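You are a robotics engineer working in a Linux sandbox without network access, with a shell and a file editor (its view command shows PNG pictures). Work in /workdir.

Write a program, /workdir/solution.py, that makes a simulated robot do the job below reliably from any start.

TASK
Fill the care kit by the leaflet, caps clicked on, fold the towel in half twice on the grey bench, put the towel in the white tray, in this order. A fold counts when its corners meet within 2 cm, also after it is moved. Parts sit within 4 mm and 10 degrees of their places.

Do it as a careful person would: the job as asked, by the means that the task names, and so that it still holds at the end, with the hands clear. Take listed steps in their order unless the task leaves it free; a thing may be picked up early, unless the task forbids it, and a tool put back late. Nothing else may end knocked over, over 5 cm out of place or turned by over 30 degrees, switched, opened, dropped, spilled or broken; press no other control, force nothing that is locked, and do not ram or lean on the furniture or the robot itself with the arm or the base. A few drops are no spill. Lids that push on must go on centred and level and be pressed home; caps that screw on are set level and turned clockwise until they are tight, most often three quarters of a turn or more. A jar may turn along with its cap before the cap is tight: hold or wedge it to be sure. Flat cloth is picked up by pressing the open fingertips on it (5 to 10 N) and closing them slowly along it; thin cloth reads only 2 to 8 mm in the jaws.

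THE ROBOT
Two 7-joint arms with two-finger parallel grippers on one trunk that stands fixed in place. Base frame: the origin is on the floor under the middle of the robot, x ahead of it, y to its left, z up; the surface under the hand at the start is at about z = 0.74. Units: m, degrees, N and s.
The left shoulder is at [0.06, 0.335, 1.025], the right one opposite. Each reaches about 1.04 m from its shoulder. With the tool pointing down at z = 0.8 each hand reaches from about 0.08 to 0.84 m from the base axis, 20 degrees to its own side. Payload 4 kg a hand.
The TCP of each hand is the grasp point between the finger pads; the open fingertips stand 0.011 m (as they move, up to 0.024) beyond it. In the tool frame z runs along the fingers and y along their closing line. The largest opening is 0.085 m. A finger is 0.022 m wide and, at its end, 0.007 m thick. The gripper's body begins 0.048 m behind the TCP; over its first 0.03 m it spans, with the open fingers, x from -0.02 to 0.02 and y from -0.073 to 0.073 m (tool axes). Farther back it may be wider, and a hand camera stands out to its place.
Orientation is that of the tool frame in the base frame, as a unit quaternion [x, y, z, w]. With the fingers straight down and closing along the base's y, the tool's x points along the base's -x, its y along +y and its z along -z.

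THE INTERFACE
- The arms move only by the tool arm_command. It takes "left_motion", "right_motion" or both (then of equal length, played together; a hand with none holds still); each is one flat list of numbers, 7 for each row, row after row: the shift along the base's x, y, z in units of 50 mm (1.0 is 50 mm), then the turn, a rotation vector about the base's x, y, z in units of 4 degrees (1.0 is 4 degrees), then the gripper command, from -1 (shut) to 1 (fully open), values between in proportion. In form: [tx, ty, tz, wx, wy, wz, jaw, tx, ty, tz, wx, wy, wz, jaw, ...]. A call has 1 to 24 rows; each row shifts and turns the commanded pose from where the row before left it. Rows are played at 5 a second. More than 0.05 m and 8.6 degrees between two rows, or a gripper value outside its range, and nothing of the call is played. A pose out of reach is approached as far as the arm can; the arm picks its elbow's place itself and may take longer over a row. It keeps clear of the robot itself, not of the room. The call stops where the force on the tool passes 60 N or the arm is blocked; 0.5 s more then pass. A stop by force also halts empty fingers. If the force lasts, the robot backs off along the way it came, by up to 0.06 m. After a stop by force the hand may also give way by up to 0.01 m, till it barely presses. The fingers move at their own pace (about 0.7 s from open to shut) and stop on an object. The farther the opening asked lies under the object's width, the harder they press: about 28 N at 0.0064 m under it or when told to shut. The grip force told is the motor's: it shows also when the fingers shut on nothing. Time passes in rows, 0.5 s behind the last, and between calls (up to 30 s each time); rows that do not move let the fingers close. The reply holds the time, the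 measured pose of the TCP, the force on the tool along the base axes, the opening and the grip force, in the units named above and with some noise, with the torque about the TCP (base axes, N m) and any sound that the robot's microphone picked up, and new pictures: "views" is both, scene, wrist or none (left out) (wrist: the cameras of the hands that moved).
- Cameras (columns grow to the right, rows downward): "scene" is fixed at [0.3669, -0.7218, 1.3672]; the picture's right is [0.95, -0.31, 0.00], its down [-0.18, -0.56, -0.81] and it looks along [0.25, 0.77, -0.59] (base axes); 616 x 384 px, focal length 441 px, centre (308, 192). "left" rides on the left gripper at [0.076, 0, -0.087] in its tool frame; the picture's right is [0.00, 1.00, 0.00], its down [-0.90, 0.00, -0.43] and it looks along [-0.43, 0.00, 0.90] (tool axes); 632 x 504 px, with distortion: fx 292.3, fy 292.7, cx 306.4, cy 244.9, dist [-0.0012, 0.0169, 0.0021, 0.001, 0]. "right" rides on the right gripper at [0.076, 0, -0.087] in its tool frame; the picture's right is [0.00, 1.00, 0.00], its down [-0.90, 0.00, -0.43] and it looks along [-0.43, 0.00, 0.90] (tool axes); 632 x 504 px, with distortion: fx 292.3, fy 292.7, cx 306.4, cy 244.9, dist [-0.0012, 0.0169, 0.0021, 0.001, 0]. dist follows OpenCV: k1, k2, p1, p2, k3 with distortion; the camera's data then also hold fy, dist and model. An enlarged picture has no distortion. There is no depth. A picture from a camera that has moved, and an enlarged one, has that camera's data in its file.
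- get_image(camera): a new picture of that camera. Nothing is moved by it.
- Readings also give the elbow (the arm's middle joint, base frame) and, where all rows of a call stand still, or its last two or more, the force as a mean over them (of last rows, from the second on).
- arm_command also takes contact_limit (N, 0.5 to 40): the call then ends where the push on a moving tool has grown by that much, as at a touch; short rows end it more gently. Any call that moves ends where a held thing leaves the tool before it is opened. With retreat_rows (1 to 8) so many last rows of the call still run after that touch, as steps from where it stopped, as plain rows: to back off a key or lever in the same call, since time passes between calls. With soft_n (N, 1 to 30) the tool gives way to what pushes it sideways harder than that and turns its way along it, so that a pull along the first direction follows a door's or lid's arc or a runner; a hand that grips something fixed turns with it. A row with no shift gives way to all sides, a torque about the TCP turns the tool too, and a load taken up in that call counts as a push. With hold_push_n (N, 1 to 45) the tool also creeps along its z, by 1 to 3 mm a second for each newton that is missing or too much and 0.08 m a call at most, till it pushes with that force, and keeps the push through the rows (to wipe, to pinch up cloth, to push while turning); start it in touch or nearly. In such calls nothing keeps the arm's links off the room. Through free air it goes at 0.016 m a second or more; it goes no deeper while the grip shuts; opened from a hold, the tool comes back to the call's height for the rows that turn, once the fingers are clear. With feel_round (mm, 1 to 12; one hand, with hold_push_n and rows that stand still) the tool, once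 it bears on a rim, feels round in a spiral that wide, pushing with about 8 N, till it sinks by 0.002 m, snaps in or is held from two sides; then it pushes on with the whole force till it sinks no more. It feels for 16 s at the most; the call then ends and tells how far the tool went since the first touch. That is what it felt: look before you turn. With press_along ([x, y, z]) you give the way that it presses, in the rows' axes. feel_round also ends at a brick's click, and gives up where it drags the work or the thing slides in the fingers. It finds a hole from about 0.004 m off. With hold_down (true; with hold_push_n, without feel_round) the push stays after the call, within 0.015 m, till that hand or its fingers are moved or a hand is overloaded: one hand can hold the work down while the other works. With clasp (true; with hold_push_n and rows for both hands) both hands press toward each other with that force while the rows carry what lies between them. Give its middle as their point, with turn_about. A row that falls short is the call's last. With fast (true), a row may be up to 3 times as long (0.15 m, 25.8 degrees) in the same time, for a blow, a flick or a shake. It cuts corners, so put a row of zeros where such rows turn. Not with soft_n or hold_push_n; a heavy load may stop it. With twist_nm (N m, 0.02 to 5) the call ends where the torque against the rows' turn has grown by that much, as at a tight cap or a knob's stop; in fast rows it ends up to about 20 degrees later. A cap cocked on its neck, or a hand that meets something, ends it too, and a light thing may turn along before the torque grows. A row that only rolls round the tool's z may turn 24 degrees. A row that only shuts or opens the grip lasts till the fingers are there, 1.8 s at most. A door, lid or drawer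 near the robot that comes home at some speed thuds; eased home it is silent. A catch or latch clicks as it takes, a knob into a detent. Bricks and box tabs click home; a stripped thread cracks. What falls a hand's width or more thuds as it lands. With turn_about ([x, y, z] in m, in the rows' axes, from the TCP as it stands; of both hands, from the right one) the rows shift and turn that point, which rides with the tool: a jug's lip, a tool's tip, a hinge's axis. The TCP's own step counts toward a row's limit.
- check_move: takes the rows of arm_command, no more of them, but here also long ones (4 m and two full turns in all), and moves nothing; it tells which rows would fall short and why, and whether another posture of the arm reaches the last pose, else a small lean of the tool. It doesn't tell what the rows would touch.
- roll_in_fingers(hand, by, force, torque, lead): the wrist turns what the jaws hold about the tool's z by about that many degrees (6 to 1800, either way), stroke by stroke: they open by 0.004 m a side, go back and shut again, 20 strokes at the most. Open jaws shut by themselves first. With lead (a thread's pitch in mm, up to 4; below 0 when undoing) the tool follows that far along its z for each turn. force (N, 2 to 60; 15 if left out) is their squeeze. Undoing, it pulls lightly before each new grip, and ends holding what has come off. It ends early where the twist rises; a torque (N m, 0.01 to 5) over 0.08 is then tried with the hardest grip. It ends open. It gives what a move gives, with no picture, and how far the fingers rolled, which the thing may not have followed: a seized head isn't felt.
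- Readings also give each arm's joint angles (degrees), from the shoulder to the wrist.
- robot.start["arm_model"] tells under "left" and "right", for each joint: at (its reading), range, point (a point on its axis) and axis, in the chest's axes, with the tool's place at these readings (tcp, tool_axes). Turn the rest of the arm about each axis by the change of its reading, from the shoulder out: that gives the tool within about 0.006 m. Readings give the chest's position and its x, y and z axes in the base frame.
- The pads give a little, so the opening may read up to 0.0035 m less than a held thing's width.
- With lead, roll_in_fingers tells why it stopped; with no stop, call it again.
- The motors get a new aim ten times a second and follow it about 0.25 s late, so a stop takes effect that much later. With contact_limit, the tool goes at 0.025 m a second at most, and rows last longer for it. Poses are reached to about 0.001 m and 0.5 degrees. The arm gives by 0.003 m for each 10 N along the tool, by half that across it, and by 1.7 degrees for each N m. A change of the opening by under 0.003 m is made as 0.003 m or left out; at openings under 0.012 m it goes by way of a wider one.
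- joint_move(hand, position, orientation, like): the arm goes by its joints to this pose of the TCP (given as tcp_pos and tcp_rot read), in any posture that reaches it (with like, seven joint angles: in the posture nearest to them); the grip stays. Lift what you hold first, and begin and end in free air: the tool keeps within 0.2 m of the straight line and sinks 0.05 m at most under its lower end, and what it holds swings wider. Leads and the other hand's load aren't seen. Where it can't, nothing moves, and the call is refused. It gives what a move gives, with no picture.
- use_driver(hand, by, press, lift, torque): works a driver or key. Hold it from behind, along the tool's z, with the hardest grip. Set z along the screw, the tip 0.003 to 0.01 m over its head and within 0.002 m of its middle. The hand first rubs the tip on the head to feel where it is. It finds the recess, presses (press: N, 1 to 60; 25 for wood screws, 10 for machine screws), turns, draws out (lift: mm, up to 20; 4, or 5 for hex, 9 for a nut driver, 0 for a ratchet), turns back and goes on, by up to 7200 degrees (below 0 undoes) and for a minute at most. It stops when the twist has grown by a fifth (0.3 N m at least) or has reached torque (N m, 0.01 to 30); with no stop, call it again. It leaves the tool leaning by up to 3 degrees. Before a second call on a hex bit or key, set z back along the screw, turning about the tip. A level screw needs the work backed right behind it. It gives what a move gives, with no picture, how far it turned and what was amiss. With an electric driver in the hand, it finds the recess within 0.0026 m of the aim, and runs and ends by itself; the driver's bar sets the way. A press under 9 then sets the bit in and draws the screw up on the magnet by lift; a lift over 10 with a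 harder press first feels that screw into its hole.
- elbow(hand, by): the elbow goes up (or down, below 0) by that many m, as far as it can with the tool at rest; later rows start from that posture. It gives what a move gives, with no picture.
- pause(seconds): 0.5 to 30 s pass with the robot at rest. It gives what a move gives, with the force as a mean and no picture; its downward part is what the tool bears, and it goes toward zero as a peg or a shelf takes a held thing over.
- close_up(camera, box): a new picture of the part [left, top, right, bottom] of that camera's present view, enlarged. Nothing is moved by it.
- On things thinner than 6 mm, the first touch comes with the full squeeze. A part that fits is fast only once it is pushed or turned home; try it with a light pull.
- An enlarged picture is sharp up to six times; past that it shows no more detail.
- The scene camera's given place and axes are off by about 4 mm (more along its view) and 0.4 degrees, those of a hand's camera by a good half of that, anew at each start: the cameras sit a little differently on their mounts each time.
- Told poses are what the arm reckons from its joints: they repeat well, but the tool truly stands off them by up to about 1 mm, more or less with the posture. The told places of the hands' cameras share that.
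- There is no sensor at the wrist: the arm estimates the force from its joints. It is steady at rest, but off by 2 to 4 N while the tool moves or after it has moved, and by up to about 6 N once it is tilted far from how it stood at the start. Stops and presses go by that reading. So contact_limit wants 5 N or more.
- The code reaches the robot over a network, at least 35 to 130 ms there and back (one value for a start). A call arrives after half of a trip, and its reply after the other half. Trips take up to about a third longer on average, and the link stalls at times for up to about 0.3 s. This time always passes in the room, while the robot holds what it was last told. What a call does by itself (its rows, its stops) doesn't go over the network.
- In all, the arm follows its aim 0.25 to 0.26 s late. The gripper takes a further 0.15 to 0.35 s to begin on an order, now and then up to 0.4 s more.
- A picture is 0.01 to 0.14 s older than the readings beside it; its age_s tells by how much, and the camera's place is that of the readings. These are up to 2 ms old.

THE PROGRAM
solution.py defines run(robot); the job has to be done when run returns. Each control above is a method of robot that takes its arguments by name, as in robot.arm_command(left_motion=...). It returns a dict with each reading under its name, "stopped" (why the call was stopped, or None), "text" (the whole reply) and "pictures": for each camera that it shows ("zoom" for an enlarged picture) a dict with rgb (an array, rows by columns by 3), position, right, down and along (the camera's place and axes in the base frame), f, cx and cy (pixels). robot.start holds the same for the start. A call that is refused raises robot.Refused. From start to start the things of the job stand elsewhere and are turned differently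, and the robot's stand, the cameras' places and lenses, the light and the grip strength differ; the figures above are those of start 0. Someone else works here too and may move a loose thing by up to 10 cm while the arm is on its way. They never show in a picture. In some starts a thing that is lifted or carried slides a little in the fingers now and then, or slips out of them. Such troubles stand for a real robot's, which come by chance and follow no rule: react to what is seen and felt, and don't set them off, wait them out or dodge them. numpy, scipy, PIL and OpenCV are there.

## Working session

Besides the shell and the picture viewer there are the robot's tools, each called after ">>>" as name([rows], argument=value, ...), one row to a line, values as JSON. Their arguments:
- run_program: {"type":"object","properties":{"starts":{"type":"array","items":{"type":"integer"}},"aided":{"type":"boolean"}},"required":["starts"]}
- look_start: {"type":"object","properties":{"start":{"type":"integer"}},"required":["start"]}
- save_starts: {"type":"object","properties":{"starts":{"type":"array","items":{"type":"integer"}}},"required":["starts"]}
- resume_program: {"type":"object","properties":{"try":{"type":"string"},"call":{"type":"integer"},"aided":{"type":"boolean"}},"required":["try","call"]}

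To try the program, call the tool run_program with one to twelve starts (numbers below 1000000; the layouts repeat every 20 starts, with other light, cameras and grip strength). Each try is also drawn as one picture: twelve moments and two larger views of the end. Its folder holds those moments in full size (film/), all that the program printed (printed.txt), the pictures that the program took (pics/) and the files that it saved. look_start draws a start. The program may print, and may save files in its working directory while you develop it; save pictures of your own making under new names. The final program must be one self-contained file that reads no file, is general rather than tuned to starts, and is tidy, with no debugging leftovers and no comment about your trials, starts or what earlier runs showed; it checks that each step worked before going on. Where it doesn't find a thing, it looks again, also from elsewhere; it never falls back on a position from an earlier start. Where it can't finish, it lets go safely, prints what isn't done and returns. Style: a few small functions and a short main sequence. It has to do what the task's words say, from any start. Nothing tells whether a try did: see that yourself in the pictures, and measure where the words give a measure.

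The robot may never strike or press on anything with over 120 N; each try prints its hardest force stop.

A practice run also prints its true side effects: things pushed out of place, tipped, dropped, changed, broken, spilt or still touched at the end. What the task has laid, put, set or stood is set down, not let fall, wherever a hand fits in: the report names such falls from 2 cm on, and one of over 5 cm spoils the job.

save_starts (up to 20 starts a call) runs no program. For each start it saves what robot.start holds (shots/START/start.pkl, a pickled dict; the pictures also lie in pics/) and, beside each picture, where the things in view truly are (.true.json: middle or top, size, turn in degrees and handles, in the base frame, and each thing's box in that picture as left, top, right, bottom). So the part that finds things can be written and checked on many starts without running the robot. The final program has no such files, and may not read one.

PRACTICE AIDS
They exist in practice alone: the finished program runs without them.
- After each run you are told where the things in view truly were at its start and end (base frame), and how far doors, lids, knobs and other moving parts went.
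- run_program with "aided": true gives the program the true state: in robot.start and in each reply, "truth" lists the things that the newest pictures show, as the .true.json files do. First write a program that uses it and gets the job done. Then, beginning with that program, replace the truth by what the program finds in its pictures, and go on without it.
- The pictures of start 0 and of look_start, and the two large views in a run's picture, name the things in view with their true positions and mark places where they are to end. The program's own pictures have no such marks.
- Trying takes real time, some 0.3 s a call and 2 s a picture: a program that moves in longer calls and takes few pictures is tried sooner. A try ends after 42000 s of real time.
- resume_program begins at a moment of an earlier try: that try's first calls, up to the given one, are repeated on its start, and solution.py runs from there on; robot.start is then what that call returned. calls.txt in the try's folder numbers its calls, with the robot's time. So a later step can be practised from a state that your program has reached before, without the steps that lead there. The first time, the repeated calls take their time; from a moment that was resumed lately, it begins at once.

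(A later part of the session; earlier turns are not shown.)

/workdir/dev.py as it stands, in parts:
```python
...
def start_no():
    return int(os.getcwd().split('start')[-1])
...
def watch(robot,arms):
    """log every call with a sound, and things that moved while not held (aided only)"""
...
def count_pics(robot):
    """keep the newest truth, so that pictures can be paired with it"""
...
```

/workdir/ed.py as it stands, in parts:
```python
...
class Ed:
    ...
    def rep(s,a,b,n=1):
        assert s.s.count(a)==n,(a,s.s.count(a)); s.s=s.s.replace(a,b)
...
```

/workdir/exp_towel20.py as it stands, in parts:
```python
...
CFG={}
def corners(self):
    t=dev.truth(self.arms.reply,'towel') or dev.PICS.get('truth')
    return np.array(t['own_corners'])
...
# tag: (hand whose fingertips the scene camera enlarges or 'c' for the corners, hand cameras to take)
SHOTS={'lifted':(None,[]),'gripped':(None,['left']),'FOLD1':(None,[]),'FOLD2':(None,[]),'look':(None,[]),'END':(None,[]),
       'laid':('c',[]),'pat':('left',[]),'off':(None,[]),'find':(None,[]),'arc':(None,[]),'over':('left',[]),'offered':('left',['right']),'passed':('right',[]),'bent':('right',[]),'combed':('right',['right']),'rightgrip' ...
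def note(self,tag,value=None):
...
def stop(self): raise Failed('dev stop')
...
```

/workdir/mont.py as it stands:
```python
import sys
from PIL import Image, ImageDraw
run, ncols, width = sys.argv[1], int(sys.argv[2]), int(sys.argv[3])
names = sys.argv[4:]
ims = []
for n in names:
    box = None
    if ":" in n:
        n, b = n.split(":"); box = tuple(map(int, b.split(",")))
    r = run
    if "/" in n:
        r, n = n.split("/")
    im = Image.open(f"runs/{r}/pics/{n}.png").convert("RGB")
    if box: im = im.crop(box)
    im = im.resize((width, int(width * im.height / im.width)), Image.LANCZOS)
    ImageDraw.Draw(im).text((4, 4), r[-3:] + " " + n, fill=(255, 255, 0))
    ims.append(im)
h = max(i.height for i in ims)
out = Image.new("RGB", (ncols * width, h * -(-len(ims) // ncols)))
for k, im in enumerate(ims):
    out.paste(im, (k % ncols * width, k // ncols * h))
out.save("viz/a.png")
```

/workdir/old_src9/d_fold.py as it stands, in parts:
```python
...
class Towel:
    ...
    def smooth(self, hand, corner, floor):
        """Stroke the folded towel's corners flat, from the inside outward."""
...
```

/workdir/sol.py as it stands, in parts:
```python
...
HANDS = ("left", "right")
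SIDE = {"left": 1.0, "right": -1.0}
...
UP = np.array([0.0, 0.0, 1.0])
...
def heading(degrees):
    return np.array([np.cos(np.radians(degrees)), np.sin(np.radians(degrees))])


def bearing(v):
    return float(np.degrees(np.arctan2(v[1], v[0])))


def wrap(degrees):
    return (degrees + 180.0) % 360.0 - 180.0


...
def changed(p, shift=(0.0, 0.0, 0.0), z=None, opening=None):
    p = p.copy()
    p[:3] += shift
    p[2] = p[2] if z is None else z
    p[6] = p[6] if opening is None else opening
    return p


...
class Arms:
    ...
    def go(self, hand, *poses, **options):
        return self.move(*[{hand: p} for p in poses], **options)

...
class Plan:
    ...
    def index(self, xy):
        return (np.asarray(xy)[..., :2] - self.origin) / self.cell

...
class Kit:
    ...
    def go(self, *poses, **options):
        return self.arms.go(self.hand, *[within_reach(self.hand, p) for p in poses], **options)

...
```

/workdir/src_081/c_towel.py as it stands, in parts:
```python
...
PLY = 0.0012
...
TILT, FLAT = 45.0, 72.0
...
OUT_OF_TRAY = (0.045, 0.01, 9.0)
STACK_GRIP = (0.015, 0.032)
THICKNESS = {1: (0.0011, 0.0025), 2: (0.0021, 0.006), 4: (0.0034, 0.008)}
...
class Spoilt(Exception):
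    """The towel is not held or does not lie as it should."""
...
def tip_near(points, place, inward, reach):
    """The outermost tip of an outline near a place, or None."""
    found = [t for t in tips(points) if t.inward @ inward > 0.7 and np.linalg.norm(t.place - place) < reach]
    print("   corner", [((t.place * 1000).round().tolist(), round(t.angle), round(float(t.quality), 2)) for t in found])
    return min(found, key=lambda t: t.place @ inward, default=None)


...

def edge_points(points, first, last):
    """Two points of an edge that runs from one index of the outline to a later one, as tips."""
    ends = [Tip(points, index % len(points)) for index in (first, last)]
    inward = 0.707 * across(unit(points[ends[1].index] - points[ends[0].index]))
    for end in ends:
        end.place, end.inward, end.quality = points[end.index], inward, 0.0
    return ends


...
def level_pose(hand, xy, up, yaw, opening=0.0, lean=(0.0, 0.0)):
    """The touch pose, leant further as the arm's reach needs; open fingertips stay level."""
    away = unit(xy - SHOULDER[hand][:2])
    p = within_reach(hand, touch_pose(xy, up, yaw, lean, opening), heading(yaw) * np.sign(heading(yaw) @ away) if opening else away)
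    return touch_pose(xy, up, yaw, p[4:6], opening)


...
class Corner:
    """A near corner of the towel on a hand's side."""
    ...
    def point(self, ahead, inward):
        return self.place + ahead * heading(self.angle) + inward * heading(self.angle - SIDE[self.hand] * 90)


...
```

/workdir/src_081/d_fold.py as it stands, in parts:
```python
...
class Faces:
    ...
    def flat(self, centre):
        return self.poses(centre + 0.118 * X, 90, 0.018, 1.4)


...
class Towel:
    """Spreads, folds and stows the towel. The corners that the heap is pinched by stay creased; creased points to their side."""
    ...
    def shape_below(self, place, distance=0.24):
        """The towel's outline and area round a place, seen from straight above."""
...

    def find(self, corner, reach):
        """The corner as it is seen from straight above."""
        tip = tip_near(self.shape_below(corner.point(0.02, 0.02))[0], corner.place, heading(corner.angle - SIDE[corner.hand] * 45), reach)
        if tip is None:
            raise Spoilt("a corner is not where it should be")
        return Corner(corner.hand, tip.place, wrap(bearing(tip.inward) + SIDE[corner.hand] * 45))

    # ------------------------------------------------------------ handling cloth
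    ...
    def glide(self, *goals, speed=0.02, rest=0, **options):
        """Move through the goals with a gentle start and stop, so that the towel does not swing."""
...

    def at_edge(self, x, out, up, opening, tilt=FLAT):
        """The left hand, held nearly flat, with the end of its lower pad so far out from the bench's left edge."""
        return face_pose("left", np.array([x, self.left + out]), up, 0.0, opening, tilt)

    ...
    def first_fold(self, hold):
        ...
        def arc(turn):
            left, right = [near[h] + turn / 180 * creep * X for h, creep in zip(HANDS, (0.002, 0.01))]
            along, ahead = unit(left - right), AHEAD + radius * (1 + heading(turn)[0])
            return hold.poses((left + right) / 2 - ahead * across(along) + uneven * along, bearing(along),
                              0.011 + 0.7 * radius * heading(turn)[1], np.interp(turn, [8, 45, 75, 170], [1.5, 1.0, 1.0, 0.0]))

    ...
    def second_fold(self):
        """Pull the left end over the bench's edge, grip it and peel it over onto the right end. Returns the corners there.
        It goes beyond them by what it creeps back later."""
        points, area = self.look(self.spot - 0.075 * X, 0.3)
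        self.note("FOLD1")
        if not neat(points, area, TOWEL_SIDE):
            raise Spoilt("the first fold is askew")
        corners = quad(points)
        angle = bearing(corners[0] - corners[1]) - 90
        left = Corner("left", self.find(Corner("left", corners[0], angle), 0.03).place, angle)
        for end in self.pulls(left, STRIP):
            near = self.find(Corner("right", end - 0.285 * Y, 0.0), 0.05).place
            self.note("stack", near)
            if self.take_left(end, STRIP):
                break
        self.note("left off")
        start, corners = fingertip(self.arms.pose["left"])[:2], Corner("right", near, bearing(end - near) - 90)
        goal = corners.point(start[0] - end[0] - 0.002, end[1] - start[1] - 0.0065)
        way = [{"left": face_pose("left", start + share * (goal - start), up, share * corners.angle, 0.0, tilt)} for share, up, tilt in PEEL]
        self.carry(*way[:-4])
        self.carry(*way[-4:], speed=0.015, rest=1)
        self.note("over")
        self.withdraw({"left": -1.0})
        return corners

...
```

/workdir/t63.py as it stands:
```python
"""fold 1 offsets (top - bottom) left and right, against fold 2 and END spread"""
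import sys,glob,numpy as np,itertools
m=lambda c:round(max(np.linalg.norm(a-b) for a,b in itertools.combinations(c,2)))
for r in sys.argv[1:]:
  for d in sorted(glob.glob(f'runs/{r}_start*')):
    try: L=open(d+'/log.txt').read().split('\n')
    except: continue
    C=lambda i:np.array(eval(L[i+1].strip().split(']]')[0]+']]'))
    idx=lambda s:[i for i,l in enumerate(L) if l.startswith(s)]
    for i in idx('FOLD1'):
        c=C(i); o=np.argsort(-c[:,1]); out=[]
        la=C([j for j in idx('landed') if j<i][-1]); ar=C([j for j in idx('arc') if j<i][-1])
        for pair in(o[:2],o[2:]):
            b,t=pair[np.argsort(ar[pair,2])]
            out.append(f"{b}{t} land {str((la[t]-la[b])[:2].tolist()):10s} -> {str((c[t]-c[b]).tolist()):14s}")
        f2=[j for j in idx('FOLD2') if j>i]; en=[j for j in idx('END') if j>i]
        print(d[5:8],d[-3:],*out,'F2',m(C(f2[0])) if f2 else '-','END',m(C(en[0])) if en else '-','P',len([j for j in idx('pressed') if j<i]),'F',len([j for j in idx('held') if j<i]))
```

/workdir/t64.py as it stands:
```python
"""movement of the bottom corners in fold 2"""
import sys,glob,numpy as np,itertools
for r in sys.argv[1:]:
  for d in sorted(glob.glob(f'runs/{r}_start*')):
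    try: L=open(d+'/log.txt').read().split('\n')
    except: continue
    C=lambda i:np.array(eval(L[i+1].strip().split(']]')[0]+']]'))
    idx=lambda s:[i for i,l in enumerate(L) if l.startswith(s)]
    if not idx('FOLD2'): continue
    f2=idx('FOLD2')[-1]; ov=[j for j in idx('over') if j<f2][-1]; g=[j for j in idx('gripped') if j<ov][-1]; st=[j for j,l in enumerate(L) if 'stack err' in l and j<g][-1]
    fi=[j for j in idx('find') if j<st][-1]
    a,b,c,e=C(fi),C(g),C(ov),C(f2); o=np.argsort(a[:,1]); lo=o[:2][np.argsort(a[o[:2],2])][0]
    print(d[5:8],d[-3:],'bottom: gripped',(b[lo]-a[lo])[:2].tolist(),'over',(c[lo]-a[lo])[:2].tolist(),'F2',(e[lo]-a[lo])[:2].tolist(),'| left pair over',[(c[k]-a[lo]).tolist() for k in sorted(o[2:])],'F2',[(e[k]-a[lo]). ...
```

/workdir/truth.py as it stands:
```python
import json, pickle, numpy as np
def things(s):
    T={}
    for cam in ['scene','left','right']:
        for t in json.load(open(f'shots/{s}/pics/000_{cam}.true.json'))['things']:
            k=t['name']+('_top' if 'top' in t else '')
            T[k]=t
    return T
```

View /workdir/viz/a.png

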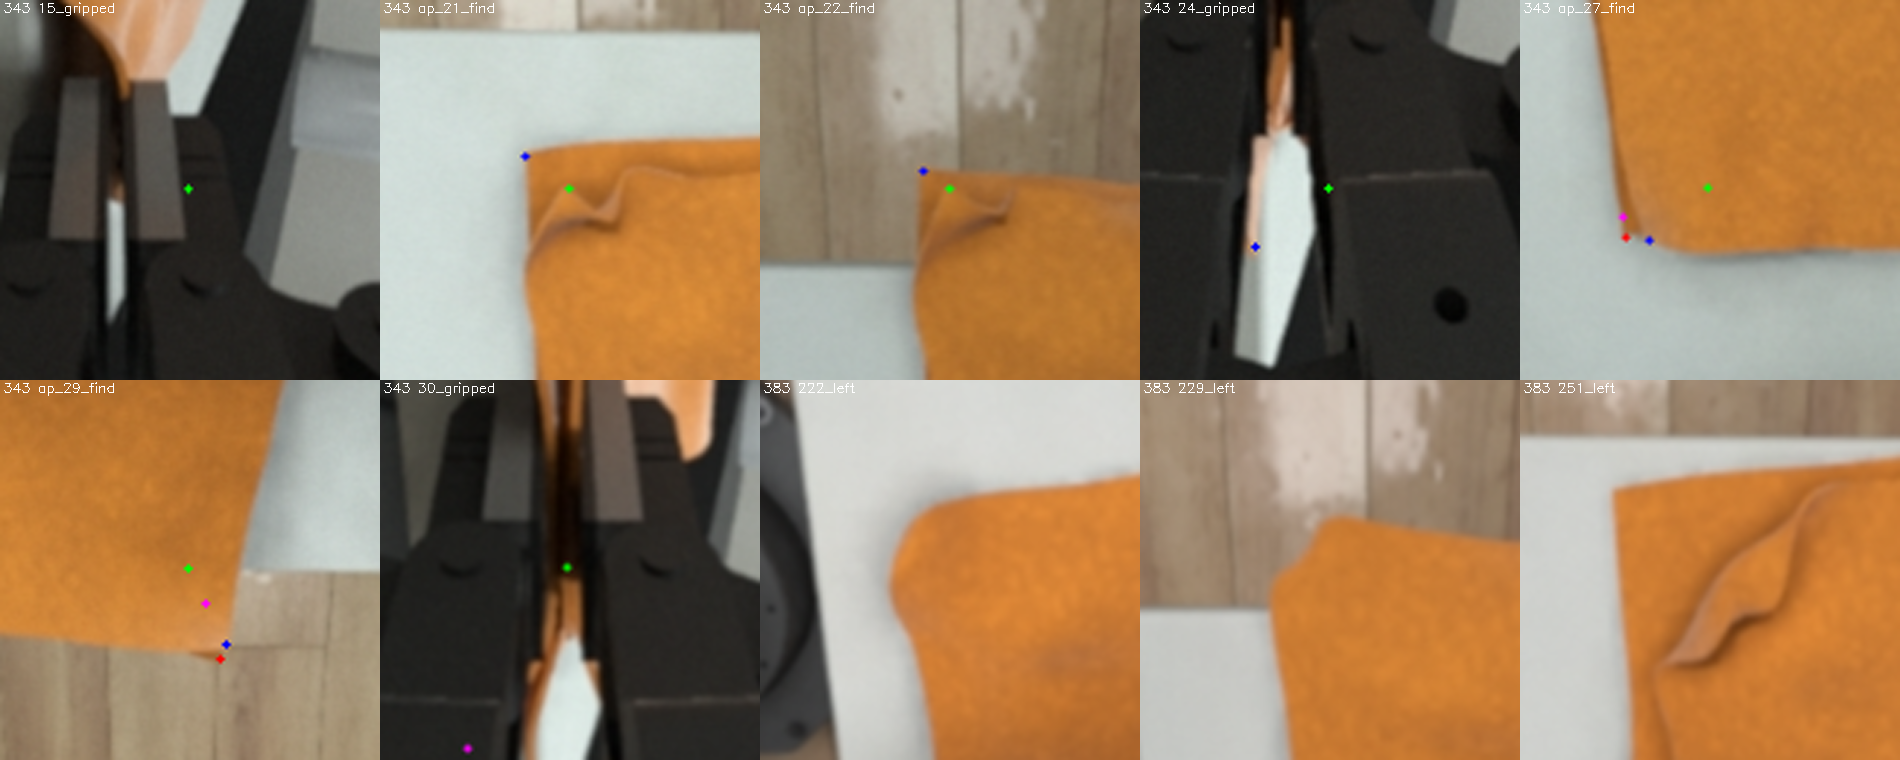

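```bash
cd /workdir; sed -n 1,235p src/a_base.py
```

```text
"""Fill the care kit, fold the towel twice and lay it in the tray."""
import collections
import itertools

import cv2
import numpy as np
from scipy import ndimage
from scipy.optimize import least_squares
from scipy.spatial.transform import Rotation

HANDS = ("left", "right")
SIDE = {"left": 1.0, "right": -1.0}
SHOULDER = {"left": np.array([0.06, 0.335, 1.025]), "right": np.array([0.06, -0.335, 1.025])}
WRIST_TO_TCP = 0.31
ARM_FOLDED, ARM_REACH = 0.262, 0.715
UPPER_ARM, FOREARM = 0.42, 0.315
OPEN = 0.085
BENCH_Z = 0.74
CAMERA_IN_TOOL = np.array([0.076, 0.0, -0.087])
CAMERA_PITCH = 25.5
UP = np.array([0.0, 0.0, 1.0])
FINGERS_DOWN = Rotation.from_quat([0.0, 1.0, 0.0, 0.0])
FELL_SHORT = "the arm fell short"
STEPS = ("fill the kit", "fold the towel twice", "put the towel in the tray")


class Failed(Exception):
    """A step of the job cannot be finished."""


# ---------------------------------------------------------------- geometry

def unit(v):
    return np.asarray(v, float) / max(np.linalg.norm(v), 1e-9)


def heading(degrees):
    return np.array([np.cos(np.radians(degrees)), np.sin(np.radians(degrees))])


def bearing(v):
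    return float(np.degrees(np.arctan2(v[1], v[0])))


def wrap(degrees):
    return (degrees + 180.0) % 360.0 - 180.0


def across(v):
    return np.array([-v[1], v[0]])


def from_frame(frame, xy):
    """Base-frame places of points that are given in a frame (x, y, yaw)."""
    xy = np.asarray(xy, float)
    return frame[:2] + xy[..., :1] * heading(frame[2]) + xy[..., 1:2] * heading(frame[2] + 90)


def to_frame(frame, xy):
    return (np.asarray(xy)[..., :2] - frame[:2]) @ np.array([heading(frame[2]), heading(frame[2] + 90)]).T


def at_height(xy, z):
    xy = np.asarray(xy, float)[..., :2]
    return np.concatenate([xy, np.broadcast_to(z, xy.shape[:-1])[..., None]], axis=-1)


# ---------------------------------------------------------------- motion
# A pose is [x, y, z, yaw, lean x, lean y, opening]. The yaw is not wrapped, so that it also
# says which way round the wrist turns; at 180 the camera is on the far side of the hand.
# The lean is the horizontal direction, in degrees, that the fingers point to.

def pose(position, yaw, lean=(0.0, 0.0), opening=OPEN):
    return np.array([*position, yaw, *lean, opening], float)


def changed(p, shift=(0.0, 0.0, 0.0), z=None, opening=None):
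    p = p.copy()
    p[:3] += shift
    p[2] = p[2] if z is None else z
    p[6] = p[6] if opening is None else opening
    return p


def rotation(p):
    lean = Rotation.from_rotvec([p[5], -p[4], 0.0], degrees=True)
    return lean * Rotation.from_euler("z", p[3], degrees=True) * FINGERS_DOWN


def finger_length(opening):
    """How far the fingertips stand beyond the TCP; the linkage pushes them out as it shuts."""
    return np.sqrt(0.0575 ** 2 - (opening / 2 - 0.0055) ** 2) - 0.033


def fingertip(p, side=0.0):
    """The point between the fingertips or, with a side, the end of that pad."""
    return p[:3] + rotation(p).apply([0.0, side * p[6] / 2, finger_length(p[6])])


def easy_yaw(hand, xy):
    """The yaw at which the last joint is in the middle of its range."""
    return 180.0 + bearing(np.asarray(xy)[:2] - SHOULDER[hand][:2])


def stretch(hand, p, shifts=0.0):
    """Distance from the shoulder to the wrist, also with the pose shifted."""
    return np.linalg.norm(p[:3] + shifts - WRIST_TO_TCP * rotation(p).apply(UP) - SHOULDER[hand], axis=-1)


def at_ease(hand, p):
    """Whether the arm reaches a pose without standing its upper arm on end."""
    return ARM_FOLDED + 0.01 < stretch(hand, p) < ARM_REACH and stretch(hand, p, -UPPER_ARM * UP) > FOREARM + 0.03


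def within_reach(hand, p, outward=None):
    """The pose, with the fingers leant away from the shoulder or toward it as far as the arm needs."""
    p = p.copy()
    outward = unit(p[:2] - SHOULDER[hand][:2]) if outward is None else outward
    for _ in range(45):
        p[4:6] += outward * (int(stretch(hand, p) > ARM_REACH) - int(stretch(hand, p) < ARM_FOLDED))
    return p


def rows(start, path):
    """The rows of arm_command that lead from a pose through the poses of a path."""
    numbers = []
    for last, p in zip([start, *path], path):
        turn = (rotation(p) * rotation(last).inv()).as_rotvec(degrees=True)
        numbers += [*(p[:3] - last[:3]) / 0.05, *turn / 4, np.clip(2 * p[6] / OPEN - 1, -1, 1)]
    return [float(v) for v in numbers]


class Arms:
    """Keeps the commanded pose of both hands and turns poses into rows."""

    def __init__(self, robot):
        self.robot = robot
        self.reply = robot.start
        self.pose = {}
        self.snaps = 0
        self.mount = {hand: np.zeros(6) for hand in HANDS}
        for hand in HANDS:
            yaw = easy_yaw(hand, self.position(hand)) - SIDE[hand] * self.reply[hand + "_joint angles"][6]
            self.pose[hand] = pose(self.position(hand), yaw, opening=min(self.width(hand), OPEN))
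            self.sync(hand)

    def position(self, hand):
        return np.array(self.reply[hand + "_tcp_pos"])

    def force(self, hand):
        return np.array(self.reply[hand + "_force"])

    def width(self, hand):
        return self.reply[hand + "_gripper_width"]

    def sync(self, hand):
        """Take the measured pose as the commanded one."""
        old = self.pose[hand]
        turn = Rotation.from_quat(self.reply[hand + "_tcp_rot"])
        along = turn.apply(UP)
        lean = unit(along[:2]) * np.degrees(np.arccos(min(-along[2], 1.0)))
        rest = rotation(pose(UP, 0.0, lean)).inv() * turn
        yaw = -bearing(rest.apply([1.0, 0.0, 0.0]))
        self.pose[hand] = pose(self.position(hand), old[3] + wrap(yaw - old[3]), lean, old[6])

    def send(self, paths, options):
        """One call with a pose a row for each hand in paths. Returns why it did not get to their end, if so."""
        self.reply = self.robot.arm_command(**{h + "_motion": rows(self.pose[h], path) for h, path in paths.items()}, **options)
        self.pose.update({h: path[-1].copy() for h, path in paths.items()})
        self.snaps += "snap" in self.reply["text"]
        why = self.reply["stopped"] or (FELL_SHORT if any(map(self.astray, paths)) else None)
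        for hand in paths if why else ():
            self.sync(hand)
        return why

    def play(self, paths, **options):
        """Play paths of any length; an arm that falls short gets a second try."""
        for first in range(0, len(next(iter(paths.values()))), 24):
            part = {h: path[first:first + 24] for h, path in paths.items()}
            why = self.send(part, options)
            if why == FELL_SHORT:
                print("   short", {h: ((self.pose[h] - path[-1])[:6] * [1000, 1000, 1000, 1, 1, 1]).round().tolist() for h, path in part.items()})
                again = self.lines([{h: path[-1] for h, path in part.items()}], 0.03, 2)
                why = self.send({h: path[:24] for h, path in again.items()}, options)
            if why:
                return why
        return None

    def astray(self, hand):
        """Whether the hand is off its commanded pose without pressing on something."""
        turn = Rotation.from_quat(self.reply[hand + "_tcp_rot"]) * rotation(self.pose[hand]).inv()
        off = np.linalg.norm(self.position(hand) - self.pose[hand][:3]) > 0.008 or turn.magnitude() > np.radians(6)
        return off and np.linalg.norm(self.force(hand)) < 9

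    def lines(self, goals, step, rest):
        """Paths that go straight through the goals, each a dict of poses by hand, then stand for rest rows."""
        paths = {hand: [self.pose[hand]] for hand in goals[0]}
        for goal in goals:
            spans = [np.abs(goal[hand] - path[-1]) for hand, path in paths.items()]
            count = max(max(np.linalg.norm(s[:3]) / step, (s[3] + np.linalg.norm(s[4:6])) / 8.4) for s in spans)
            for hand, path in paths.items():
                path += list(np.linspace(path[-1], goal[hand], max(int(np.ceil(count - 1e-6)), 1) + 1)[1:])
        return {hand: path[1:] + path[-1:] * rest for hand, path in paths.items()}

    def move(self, *goals, step=0.04, rest=0, **options):
        return self.play(self.lines(goals, step, rest), **options)

    def go(self, hand, *poses, **options):
        return self.move(*[{hand: p} for p in poses], **options)

    def reaches(self, *goals):
        """Whether the hands could go straight through the goals, eight at the most."""
        motions = {}
        for hand in goals[0]:
            nodes = [self.pose[hand]] + [goal[hand] for goal in goals]
            motions[hand + "_motion"] = rows(nodes[0], [p for a, b in zip(nodes, nodes[1:]) for p in np.linspace(a, b, 4)[1:]])
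        try:
            self.checked = self.robot.check_move(**motions)["text"]
            return "short" not in self.checked
        except self.robot.Refused:
            return False

    def twisted(self, hand):
        """Whether the arm has wound itself round its shoulder or has turned its wrist over."""
        joints, p = self.reply[hand + "_joint angles"], self.pose[hand]
        toward = -SIDE[hand] * bearing(p[:3] - WRIST_TO_TCP * rotation(p).apply(UP) - SHOULDER[hand])
        return joints[1] < 0 or abs(joints[0] - toward) > 75 or joints[5] < 0

    def untwist(self, hand, p=None):
        """If the arm is twisted, go by its joints to a pose, or to the present one, in the usual posture."""
        if not self.twisted(hand):
            return
        p = self.pose[hand] if p is None else p
        wrist = p[:3] - WRIST_TO_TCP * rotation(p).apply(UP)
        like = [-SIDE[hand] * bearing(wrist - SHOULDER[hand]) - 15, 25, -25, 100, 10, 60, SIDE[hand] * (easy_yaw(hand, wrist) - p[3])]
```

```bash
cd /workdir; cat smoke_towel.py; diff exp_towel20.py exp_towel21.py | head -70
```

```text
import sys; sys.path.insert(0,'/workdir'); import os, importlib, builtins
import numpy as np, fake, sol, dev
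os.environ['SMOKE']='1'; ex=importlib.import_module(sys.argv[1])
from sol import *
from truth import things
play=Arms.play; worst=[]
def body(q):
    w=q[6]/2; pts=[]
    for z,x,y in((finger_length(q[6]),0.011,w+0.007),(0.0,0.011,w+0.009),(-0.02,0.014,w+0.02),(-0.035,0.018,w+0.03),(-0.05,0.02,max(w+0.03,0.05)),(-0.075,0.02,0.065),(-0.1,0.038,0.06)):
        pts+=[(a*x,b*y,z) for a in(-1,0,1) for b in(-1,1)]+([(a*x,0,z) for a in(-1,1)] if z<-0.04 else [(a*x,b*w,z) for a in(-1,1) for b in(-1,1)])
    for z in np.arange(-0.12,-0.36,-0.03): pts+=[(0.046*np.cos(a),0.046*np.sin(a),z) for a in np.arange(0,6.28,0.6)]
    pts+=[(x,y,z) for x in(0.06,0.095) for y in(-0.025,0,0.025) for z in(-0.08,-0.12)]
    return q[:3]+rotation(q).apply(pts)
gaps={}; lows={}
def p(self,paths,**o):
    for k in range(len(next(iter(paths.values())))):
        a,b=[body(paths[h][k] if h in paths else self.pose[h]) for h in HANDS]
        d=np.linalg.norm(a[:,None]-b,axis=-1).min()
        if d<0.04 and not o.get('contact_limit'): gaps[TAG[0]]=min(gaps.get(TAG[0],1),round(float(d),3))
        bx,by=dev.BENCH[dev.start_no()%20]
        for h,c in(('l',a),('r',b)):
            c=c[(c[:,0]>bx-0.396)&(c[:,1]<by+0.6425)]
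            if len(c) and c[:,2].min()<0.742: lows[TAG[0]+h]=min(lows.get(TAG[0]+h,1),round(float(c[:,2].min())-0.74,3))
    if o.get('contact_limit')==5: paths={h:v[:1] for h,v in paths.items()}
    for h,v in paths.items():
        for q in v:
            L=stretch(h,q)
            if stretch(h,q,-UPPER_ARM*UP)<0.33 and np.linalg.norm(q[4:6])>40: worst.append((TAG[0]+'^',h,round(float(stretch(h,q,-UPPER_ARM*UP)),3)))
            if L<0.255 or L>0.722: worst.append((TAG[0],h,round(float(L),3)))
    return play(self,paths,**o)
Arms.play=p; TAG=['']
sol.lowest_point=lambda p,m,place,r:project(p,place)
def rect(lo,hi):
    lo,hi=np.array(lo),np.array(hi); plan=Plan((lo+hi)/2,0.3,0.001,0.74); return outline(plan,((plan.points[...,:2]>lo)&(plan.points[...,:2]<hi)).all(axis=-1).astype(float))
def shape(self,picture,centre,half):
    import inspect
    fn=[f.function for f in inspect.stack()[1:5]]; x=self.spot[0]-0.136; y=self.spot[1]
    if 'locate' in fn:
        self.k=getattr(self,'k',0)+1
        return rect(self.spot-[0.1,0.12],self.spot+[0.1,0.12]) if self.k==1 else rect((x,y-0.148),(x+0.28,y+0.148))
    if 'check_stowed' in fn: return rect(np.array(centre[:2])-0.07,np.array(centre[:2])+0.07)
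    if 'pulled_corner' in fn and 'pick_folded' not in [f.function for f in inspect.stack()[1:8]]:
        x0=max(0.31,self.front+0.05,x)
        return rect((x0,self.left-0.27),(x0+0.15,self.left+0.027))
    x=max(0.31,self.front+0.05,x)
    if 'pulled_corner' in fn:
        c=np.array([x,self.left+0.037]); plan=Plan(c,0.3,0.001,0.74); q=to_frame(np.r_[c,-98.],plan.points)
        return outline(plan,((q>0)&(q<0.148)).all(axis=-1).astype(float))
    if 'check_folded' in fn: return rect((x,self.left-0.265),(x+0.148,self.left-0.117))
    if 'second_fold' in fn: return rect((x,y-0.148),(x+0.148,y+0.148)) if ('look' in fn or centre[1]>y) else rect((x,self.left-0.265),(x+0.148,self.left+0.027))
    return rect((x,y-0.148),(x+0.28,y+0.148))
Towel.shape=shape
for k in THICKNESS: THICKNESS[k]=(0,1)
real_note=Towel.note
def nt(self,tag,value=None):
    TAG[0]=tag
    if os.getcwd().endswith('start0'): real_note(self,tag,value)
Towel.note=nt
def bench(self):
    bx,by=dev.BENCH[dev.start_no()%20]; self.front,self.left=bx-0.396,by+0.6425
    self.spot=np.array([np.clip(0.36,self.front+0.035,self.front+0.085)+TOWEL_SIDE/2,self.left-0.17])
ex.real_survey=bench
def fill(self): self.tray=TRAY
if not os.environ.get('NOKIT'): Kit.fill=fill
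Kit.follow_tray=lambda s,p:True
for n in map(int,sys.argv[2:]):
    os.chdir('/workdir'); T=things(n); tr=T['white tray']
    for yaw in (tr['yaw'],tr['yaw']+180):
        f=np.r_[tr['centre'][:2],yaw]
        if to_frame(f,T['blue mist cap']['centre'])[1]<0: TRAY=f
    os.makedirs(f'/tmp/fake_start{n}',exist_ok=True); os.chdir(f'/tmp/fake_start{n}')
    f=fake.Fake(n); dev.LOG=open('log.txt','w'); worst.clear(); gaps.clear(); lows.clear()
    ex.run(f)
    w={}
    for tag,h,L in worst: w.setdefault((tag,h),[]).append(L)
    builtins.print(n,f.n,round(f.r['t']),{k:(min(v),max(v)) for k,v in w.items()},'GAPS',gaps,'LOW',lows,TAG)
2c2
< import os, sol, dev, json, pickle, glob, copy
---
> import os, sol, dev, json, pickle, glob, copy, kd
15c15
<        'laid':('c',[]),'pat':('left',[]),'off':(None,[]),'find':(None,[]),'arc':(None,[]),'over':('left',[]),'offered':('left',['right']),'passed':('right',[]),'bent':('right',[]),'combed':('right',['right']),'rightgrip':('right',[])}
---
>        'laid':('c',[]),'off':(None,[]),'find':(None,[]),'arc':(None,[]),'over':('left',[]),'offered':('left',['right']),'passed':('right',[]),'bent':('right',[]),'combed':('right',['right']),'rightgrip':('right',[])}
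44c44
< KIT=False
---
> KIT=not os.environ.get('NOKIT')
57,81c57,87
< def stop(self): raise Failed('dev stop')
< if not os.environ.get('SMOKE'): Kit.locate_tray=stop
< def once(key):
<     if CFG.get('mode')==key and not CFG.get('done'): return True
< real_near,real_tip,real_left,real_edge,real_outer=sol.near_corners,Towel.hanging_tip,Towel.take_left,Towel.take_edge,sol.outermost
< def near(points,found):
<     r=real_near(points,found)
<     if r and once('P'): CFG['done']=True; dev.log('PROVOKED P'); return None
<     return r
< def edge(self,*a):
<     CFG['F']=CFG.get('F',0)+1
<     try: return real_edge(self,*a)
<     except Spoilt: CFG['done']=CFG.get('done') or CFG.get('armed'); raise
< def tip(self,views,place):
<     if once(f"R{CFG['F']}"): CFG['armed']=True; dev.log('PROVOKED R'); return None
<     return real_tip(self,views,place)
< def left(self,place,grip):
<     if once(f"L{CFG['F']}"): CFG['armed']=True; dev.log('PROVOKED L'); raise Spoilt('provoked')
<     return real_left(self,place,grip)
< def outer(points,corner,reach):
<     p,g=real_outer(points,corner,reach)
<     if reach<0.05 and once('B'): CFG['done']=True; dev.log('PROVOKED B'); return p,0.02
<     return p,g
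< sol.near_corners,Towel.hanging_tip,Towel.take_left,Towel.take_edge,sol.outermost=near,tip,left,edge,outer
< MODES=['P','R1','L1','R2','L2','B']
---
> TRUE={}
> def kitnote(self,part,pictures):
>     if part is not None: return
>     for n,k in kd.NAMES.items():
>         t=TRUE.get(k)
>         if not t or n in self.placed: continue
>         if n in self.fallen:
>             f,a=self.fallen[n]; dev.log('  STATE',n,'fallen',mm(f+a*PART[n].height/2),round(bearing(a)) if a[2]>-.5 else 'inv','true',mm(t['centre']),t['yaw'],t['tilt'])
>         elif t['tilt']>10 or n not in self.loose: dev.log('  STATE',n,'WRONG','loose' if n in self.loose else 'missing','true',mm(t['centre']),t['yaw'],t['tilt'])
>     if self.arms.reply['t']>470: raise Failed('dev kit time limit')
>     if self.fallen: pickle.dump(dict(pictures=[{k:v for k,v in p.items() if k!='maps'} for p in pictures],tray=self.tray,true=dict(TRUE),placed=dict(self.placed),loose=dict(self.loose),fallen=dict(self.fallen)),open(f"survey_{len(glob.glob('survey_*')):02d}.pkl",'wb'))
> Kit.note=kitnote
> real_carry,real_fit=Kit.carry,Kit.fit
> def carry(self,part,source,target):
>     if CFG['drop'].pop(part.name,None) is None: return real_carry(self,part,source,target)
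>     rng=CFG['rng']; route=low_route(part,self.hand,self.holding(source),source,target,self.posts(part.name))
>     share=rng.uniform(0.1,0.8); mid=route[0]+share*(route[-1]-route[0]); mid[2]=max(p[2] for p in route)+0.02
>     p=self.holding(mid); p[4:6]=-rng.uniform(32,50)*heading(p[3])
>     self.go(self.holding(at_height(source,mid[2])),p,step=0.03); self.go(changed(self.arms.pose['right'],opening=part.width+0.02),rest=2)
>     dev.log('PROVOKED drop',part.name,mm(mid))
>     return self.look(changed(self.holding(mid),z=HOVER_Z,opening=part.width-0.007))
> def fit(self,part):
>     if CFG['invert'].pop(part.name,None) is None: return real_fit(self,part)
>     dev.log('PROVOKED invert',part.name)
>     self.fallen[part.name]=self.loose.pop(part.name)+part.height*UP,-UP; self.stand_up(part); return False
> Kit.carry,Kit.fit=carry,fit
> real_fill=Kit.fill
> def fill(self):
>     try: real_fill(self)
>     except Failed as why: dev.log('KIT FAILED',why); self.put_down()
> Kit.fill=fill
```

```bash
cd /workdir; python3 - <<'EOF'
from ed import Ed
with Ed('src/c_towel.py') as e:
    e.rep('''STACK_GRIP = ''','''CREEP = (0.002, 0.01)
STROKE_FROM = {"right": (0.1, 0.028), "left": (0.055, 0.06)}
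STACK_GRIP = ''')
    e.rep('''def edge_points(points, first, last):''','''def outer_corner(points, corner):
    """The corner in which the outermost edges of all the layers at a corner would meet."""
    axes = np.array([corner.point(1, 0), corner.point(0, 1)]) - corner.place
    local = (points - corner.place) @ axes.T
    return corner.place + [local[np.abs(local[:, 1 - k]) < reach, k].min() for k, reach in enumerate((0.015, 0.03))] @ axes


def edge_points(points, first, last):''')
with Ed('src/d_fold.py') as e:
    e.rep('zip(HANDS, (0.002, 0.01))','zip(HANDS, CREEP)')
    e.rep('''    def find(self, corner, reach):
        """The corner as it is seen from straight above."""
        tip = tip_near(self.shape_below(corner.point(0.02, 0.02))[0], corner.place, heading(corner.angle - SIDE[corner.hand] * 45), reach)
        if tip is None:
            raise Spoilt("a corner is not where it should be")
        return Corner(corner.hand, tip.place, wrap(bearing(tip.inward) + SIDE[corner.hand] * 45))
''','''    def find(self, corner, reach, layered=False):
        """The corner as it is seen from straight above."""
        points = self.shape_below(corner.point(0.02, 0.02))[0]
        tip = tip_near(points, corner.place, heading(corner.angle - SIDE[corner.hand] * 45), reach)
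        if tip is None:
            raise Spoilt("a corner is not where it should be")
        place = outer_corner(points, Corner(corner.hand, tip.place, corner.angle)) if layered else tip.place
        return Corner(corner.hand, place, wrap(bearing(tip.inward) + SIDE[corner.hand] * 45))
''')
    e.rep('''    def at_edge(self, x, out, up, opening, tilt=FLAT):''','''    def smooth(self, corner, start, layers):
        """Stroke out over a corner with the left hand's shut fingertips just clear of so many layers, to lay ridges and curls flat."""
        ends = corner.point(*start), corner.point(-0.004, 0.002)
        first, last = [level_pose("left", end, layers * PLY + 0.0026, bearing(ends[0] - ends[1]) + 270) for end in ends]
        self.arms.go("left", changed(first, 0.06 * UP), step=0.05)
        self.arms.go("left", changed(first, 0.008 * UP), first, step=0.02, rest=1)
        self.note("stroke")
        self.glide({"left": last}, speed=0.01, rest=1)
        self.note("stroked")
        self.arms.go("left", changed(last, 0.05 * UP), step=0.025)
        self.note("smooth")

    def at_edge(self, x, out, up, opening, tilt=FLAT):''')
    e.rep('''        left = Corner("left", self.find(Corner("left", corners[0], angle), 0.03).place, angle)
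''','''        for hand, place in zip(("right", "left"), corners[1::-1]):
            self.smooth(Corner(hand, place, angle), STROKE_FROM[hand], 2)
        left = Corner("left", self.find(Corner("left", corners[0], angle), 0.04).place, angle)
''')
    e.rep('''self.find(Corner("right", end - 0.285 * Y, 0.0), 0.05).place''','''self.find(Corner("right", end - 0.285 * Y, 0.0), 0.05, layered=True).place''')
s=open('exp_towel20.py').read()
s=s[:s.index("def stop(self)")]
s=s.replace("SHOTS={'lifted':(None,[]),'gripped':(None,['left']),","SHOTS={'smooth':('s',[]),")
s=s.replace("'laid':('c',[]),'pat':('left',[]),'off':(None,[]),'find':(None,[]),'arc':(None,[]),'over':('left',[]),'offered':('left',['right']),'passed':('right',[]),'bent':('right',[]),'combed':('right',['right']),'rightgrip':('right',[])}","'find':(None,[])}")
s=s.replace("    if who:\n","    if who=='s': cams=['left']\n    elif who:\n")
s+='''real_pat,real_press=Towel.pat,Towel.press
def pat(self,c):
    if dev.start_no() in STROKED:
        self.smooth(c,(0.06,0.06),4); self.note('F2after')
    else:
        CFG['pat']=True; real_pat(self,c); self.note('F2after')
def press(self,poses,force):
    r=real_press(self,poses,force)
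    if CFG.pop('pat',None): self.note('F2pressed')
    return r
Towel.pat,Towel.press=pat,press
STROKED=(383,386,389,391,393,395); RIDGED=(391,392,394,395)
def run(robot):
    dev.watch(robot,None); dev.count_pics(robot); CFG.clear()
    if dev.start_no() in RIDGED: sol.CREEP=(0.002,0.016); dev.log('RIDGED')
    sol.run(robot)
LIMIT=260
'''
open('exp_towel22.py','w').write(s)
EOF
./build.sh; grep -n "class Fake" -A25 fake.py | head -50; python3 smoke_towel.py exp_towel22 0 7 10 18 3 2>&1 | cut -c1-600; grep -n "^stroke\|^smooth" /tmp/fake_start0/log.txt | cut -c1-120
```

```text
4:class Fake:
5-    class Refused(Exception): pass
6-    def __init__(s,n):
7-        s.start=pickle.load(open(f'/workdir/shots/{n}/start.pkl','rb'))
8-        s.start['truth']=[t for c in('scene','left','right') for t in json.load(open(f'/workdir/shots/{n}/pics/000_{c}.true.json'))['things']]
9-        s.r={k:v for k,v in s.start.items() if k!='arm_model'}; s.r['stopped']=None; s.n=0
10-    def arm_command(s,**k):
11-        r=dict(s.r); s.n+=1
12-        for h in('left','right'):
13-            if h+'_motion' not in k: continue
14-            rows=np.array(k[h+'_motion']).reshape(-1,7); assert 1<=len(rows)<=24
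15-            lim=3 if k.get('fast') else 1
16-            p=np.array(r[h+'_tcp_pos']); q=R.from_quat(r[h+'_tcp_rot'])
17-            for w in rows:
18-                assert np.linalg.norm(w[:3])<=lim*1.0001 and np.linalg.norm(w[3:6])*4<=lim*8.6 and abs(w[6])<=1,w
19-                p=p+w[:3]*.05; q=R.from_rotvec(w[3:6]*4,degrees=True)*q
20-            r[h+'_tcp_pos']=p.round(4).tolist(); r[h+'_tcp_rot']=q.as_quat().tolist(); r[h+'_gripper_width']=max((w[6]+1)/2*.085,.0016)
21-        r['t']+=len(rows)*.2+.5; s.r=r; return r
22-    def check_move(s,**k):
23-        for h in('left','right'):
24-            if h+'_motion' in k: assert len(k[h+'_motion'])<=24*7
25-        return {'text':'every row is in reach'}
26-    def joint_move(s,hand,position,orientation,like):
27-        s.r=dict(s.r); s.r[hand+'_tcp_pos']=position; s.r[hand+'_tcp_rot']=orientation; return s.r
28-    def pause(s,seconds): return s.r
29-    def elbow(s,**k): return s.r
0 148 306 {} GAPS {'tip': 0.028, 'rightgrip': 0.021, 'offered': 0.011, 'combed': 0.011, 'right off': 0.011, 'both': 0.014} LOW {'look area 0.0471l': -0.004, 'look area 0.0471r': -0.004, 'pressedl': -0.008, 'pressedr': -0.007, 'shutl': -0.002, 'shutr': -0.002, 'findl': -0.006, 'drawnl': 0.001, 'drawnr': 0.001, 'F2pressedl': 0.0, 'F2afterl': 0.0} ['END']
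7 149 308 {} GAPS {'tip': 0.028, 'rightgrip': 0.021, 'offered': 0.011, 'combed': 0.011, 'right off': 0.011, 'both': 0.014} LOW {'look area 0.0471l': -0.004, 'look area 0.0471r': -0.004, 'pressedl': -0.007, 'pressedr': -0.007, 'shutl': -0.001, 'shutr': -0.001, 'findl': -0.006, 'drawnl': 0.001, 'drawnr': 0.001, 'F2pressedl': 0.0, 'F2afterl': 0.0} ['END']
10 149 308 {} GAPS {'tip': 0.028, 'rightgrip': 0.021, 'offered': 0.011, 'combed': 0.011, 'right off': 0.011, 'both': 0.014} LOW {'look area 0.0471l': -0.004, 'look area 0.0471r': -0.004, 'pressedl': -0.008, 'pressedr': -0.007, 'shutl': -0.002, 'shutr': -0.002, 'findl': -0.006, 'drawnl': 0.001, 'drawnr': 0.001, 'F2pressedl': 0.0, 'F2afterl': 0.0} ['END']
18 149 309 {} GAPS {'tip': 0.028, 'rightgrip': 0.021, 'offered': 0.011, 'combed': 0.011, 'right off': 0.011, 'both': 0.014} LOW {'look area 0.0471l': -0.004, 'look area 0.0471r': -0.004, 'pressedl': -0.008, 'pressedr': -0.007, 'shutl': -0.002, 'shutr': -0.002, 'findl': -0.006, 'drawnl': 0.001, 'drawnr': 0.001, 'F2pressedl': 0.0, 'F2afterl': 0.0} ['END']
3 149 308 {} GAPS {'tip': 0.028, 'rightgrip': 0.021, 'offered': 0.011, 'combed': 0.011, 'right off': 0.011, 'both': 0.014} LOW {'look area 0.0473l': -0.004, 'look area 0.0473r': -0.004, 'pressedl': -0.007, 'pressedr': -0.007, 'shutl': -0.001, 'shutr': -0.001, 'findl': -0.006, 'drawnl': 0.001, 'drawnr': 0.001, 'F2pressedl': 0.0, 'F2afterl': 0.0} ['END']
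102:stroke     t186.1 real1 stop=None |l [0.502, 0.118, 0.77] F[0.0, 0.0, 0.0] w1.6 |r [0.48, -0.55, 1.02] F[0.0, 0.0, 0
104:stroked    t189.6 real1 stop=None |l [0.398, 0.092, 0.77] F[0.0, 0.0, 0.0] w1.6 |r [0.48, -0.55, 1.02] F[0.0, 0.0, 0
106:smooth     t190.5 real1 stop=None |l [0.398, 0.092, 0.82] F[0.0, 0.0, 0.0] w1.6 |r [0.48, -0.55, 1.02] F[0.0, 0.0, 0
108:stroke     t193.9 real1 stop=None |l [0.458, 0.323, 0.77] F[0.0, 0.0, 0.0] w1.6 |r [0.48, -0.55, 1.02] F[0.0, 0.0, 0
110:stroked    t197.0 real1 stop=None |l [0.399, 0.381, 0.77] F[0.0, 0.0, 0.0] w1.6 |r [0.48, -0.55, 1.02] F[0.0, 0.0, 0
112:smooth     t197.9 real1 stop=None |l [0.399, 0.381, 0.82] F[0.0, 0.0, 0.0] w1.6 |r [0.48, -0.55, 1.02] F[0.0, 0.0, 0
```

```bash
cd /workdir; python3 - <<'EOF'
import pickle,json,glob,numpy as np
s=pickle.load(open('shots/0/start.pkl','rb'))
m=s['arm_model']['left']; print([j['range'] for j in m['joints']] if 'joints' in m else m)
v=[json.loads(l) for f in glob.glob('runs/080_start*/joints.jsonl') for l in open(f)]
j=np.array([x['left']['j'][6] for x in v if 'left' in x]); print(j.min(),j.max(),np.percentile(j,[1,5,50,95,99]))
EOF
```

```text
{'at': [-4.49, 33.45, -42.18, 80.55, 22.56, 74.57, 141.07], 'range': [[-175.0, 175.0], [-126.0, 126.0], [-175.0, 175.0], [2.0, 145.0], [-175.0, 175.0], [-117.0, 117.0], [-175.0, 175.0]], 'point': [[0.06, 0.33, -0.1284], [0.0596, 0.3354, 0.0], [0.1747, 0.3508, 0.1755], [0.2871, 0.3549, 0.3534], [0.4402, 0.2237, 0.3004], [0.5196, 0.1594, 0.2722], [0.5195, 0.1592, 0.1048]], 'axis': [[0.0, 0.0, -1.0], [-0.0782, 0.9969, 0.0], [0.5495, 0.0431, 0.8344], [0.5006, 0.7826, -0.3701], [0.7501, -0.6055, -0.2658], [0.6281, 0.7781, -0.0003], [0.0, -0.0003, -1.0]], 'slides': [False, False, False, False, False, False, False], 'tcp': [0.5195, 0.1591,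 -0.0373], 'tool_axes': [[-1.0, -0.0004, 0.0], [-0.0004, 1.0, -0.0004], [0.0, -0.0003, -1.0]]}
-162.6 112.9 [-150.24  -137.74   -82.3     50.34    85.876]
```

```bash
cd /workdir; python3 - <<'EOF'
from ed import Ed
with Ed('src/d_fold.py') as e:
    e.rep('''        first, last = [level_pose("left", end, layers * PLY + 0.0026, bearing(ends[0] - ends[1]) + 270) for end in ends]
''','''        yaw = bearing(ends[0] - ends[1]) + 180 + SIDE[corner.hand] * 90
        first, last = [level_pose("left", end, layers * PLY + 0.0026, yaw) for end in ends]
''')
EOF
./build.sh; python3 smoke_towel.py exp_towel22 7 10 2>&1 | cut -c1-100; ./freeze.sh exp_towel22 082
```

```text
7 149 309 {} GAPS {'tip': 0.028, 'rightgrip': 0.021, 'offered': 0.011, 'combed': 0.011, 'right off':
10 149 309 {} GAPS {'tip': 0.028, 'rightgrip': 0.021, 'offered': 0.011, 'combed': 0.011, 'right off'
import sys; sys.path.insert(0,'/workdir')
import os, sol_082 as sol, dev, json, pickle, glob, copy
from sol_082 import *
```

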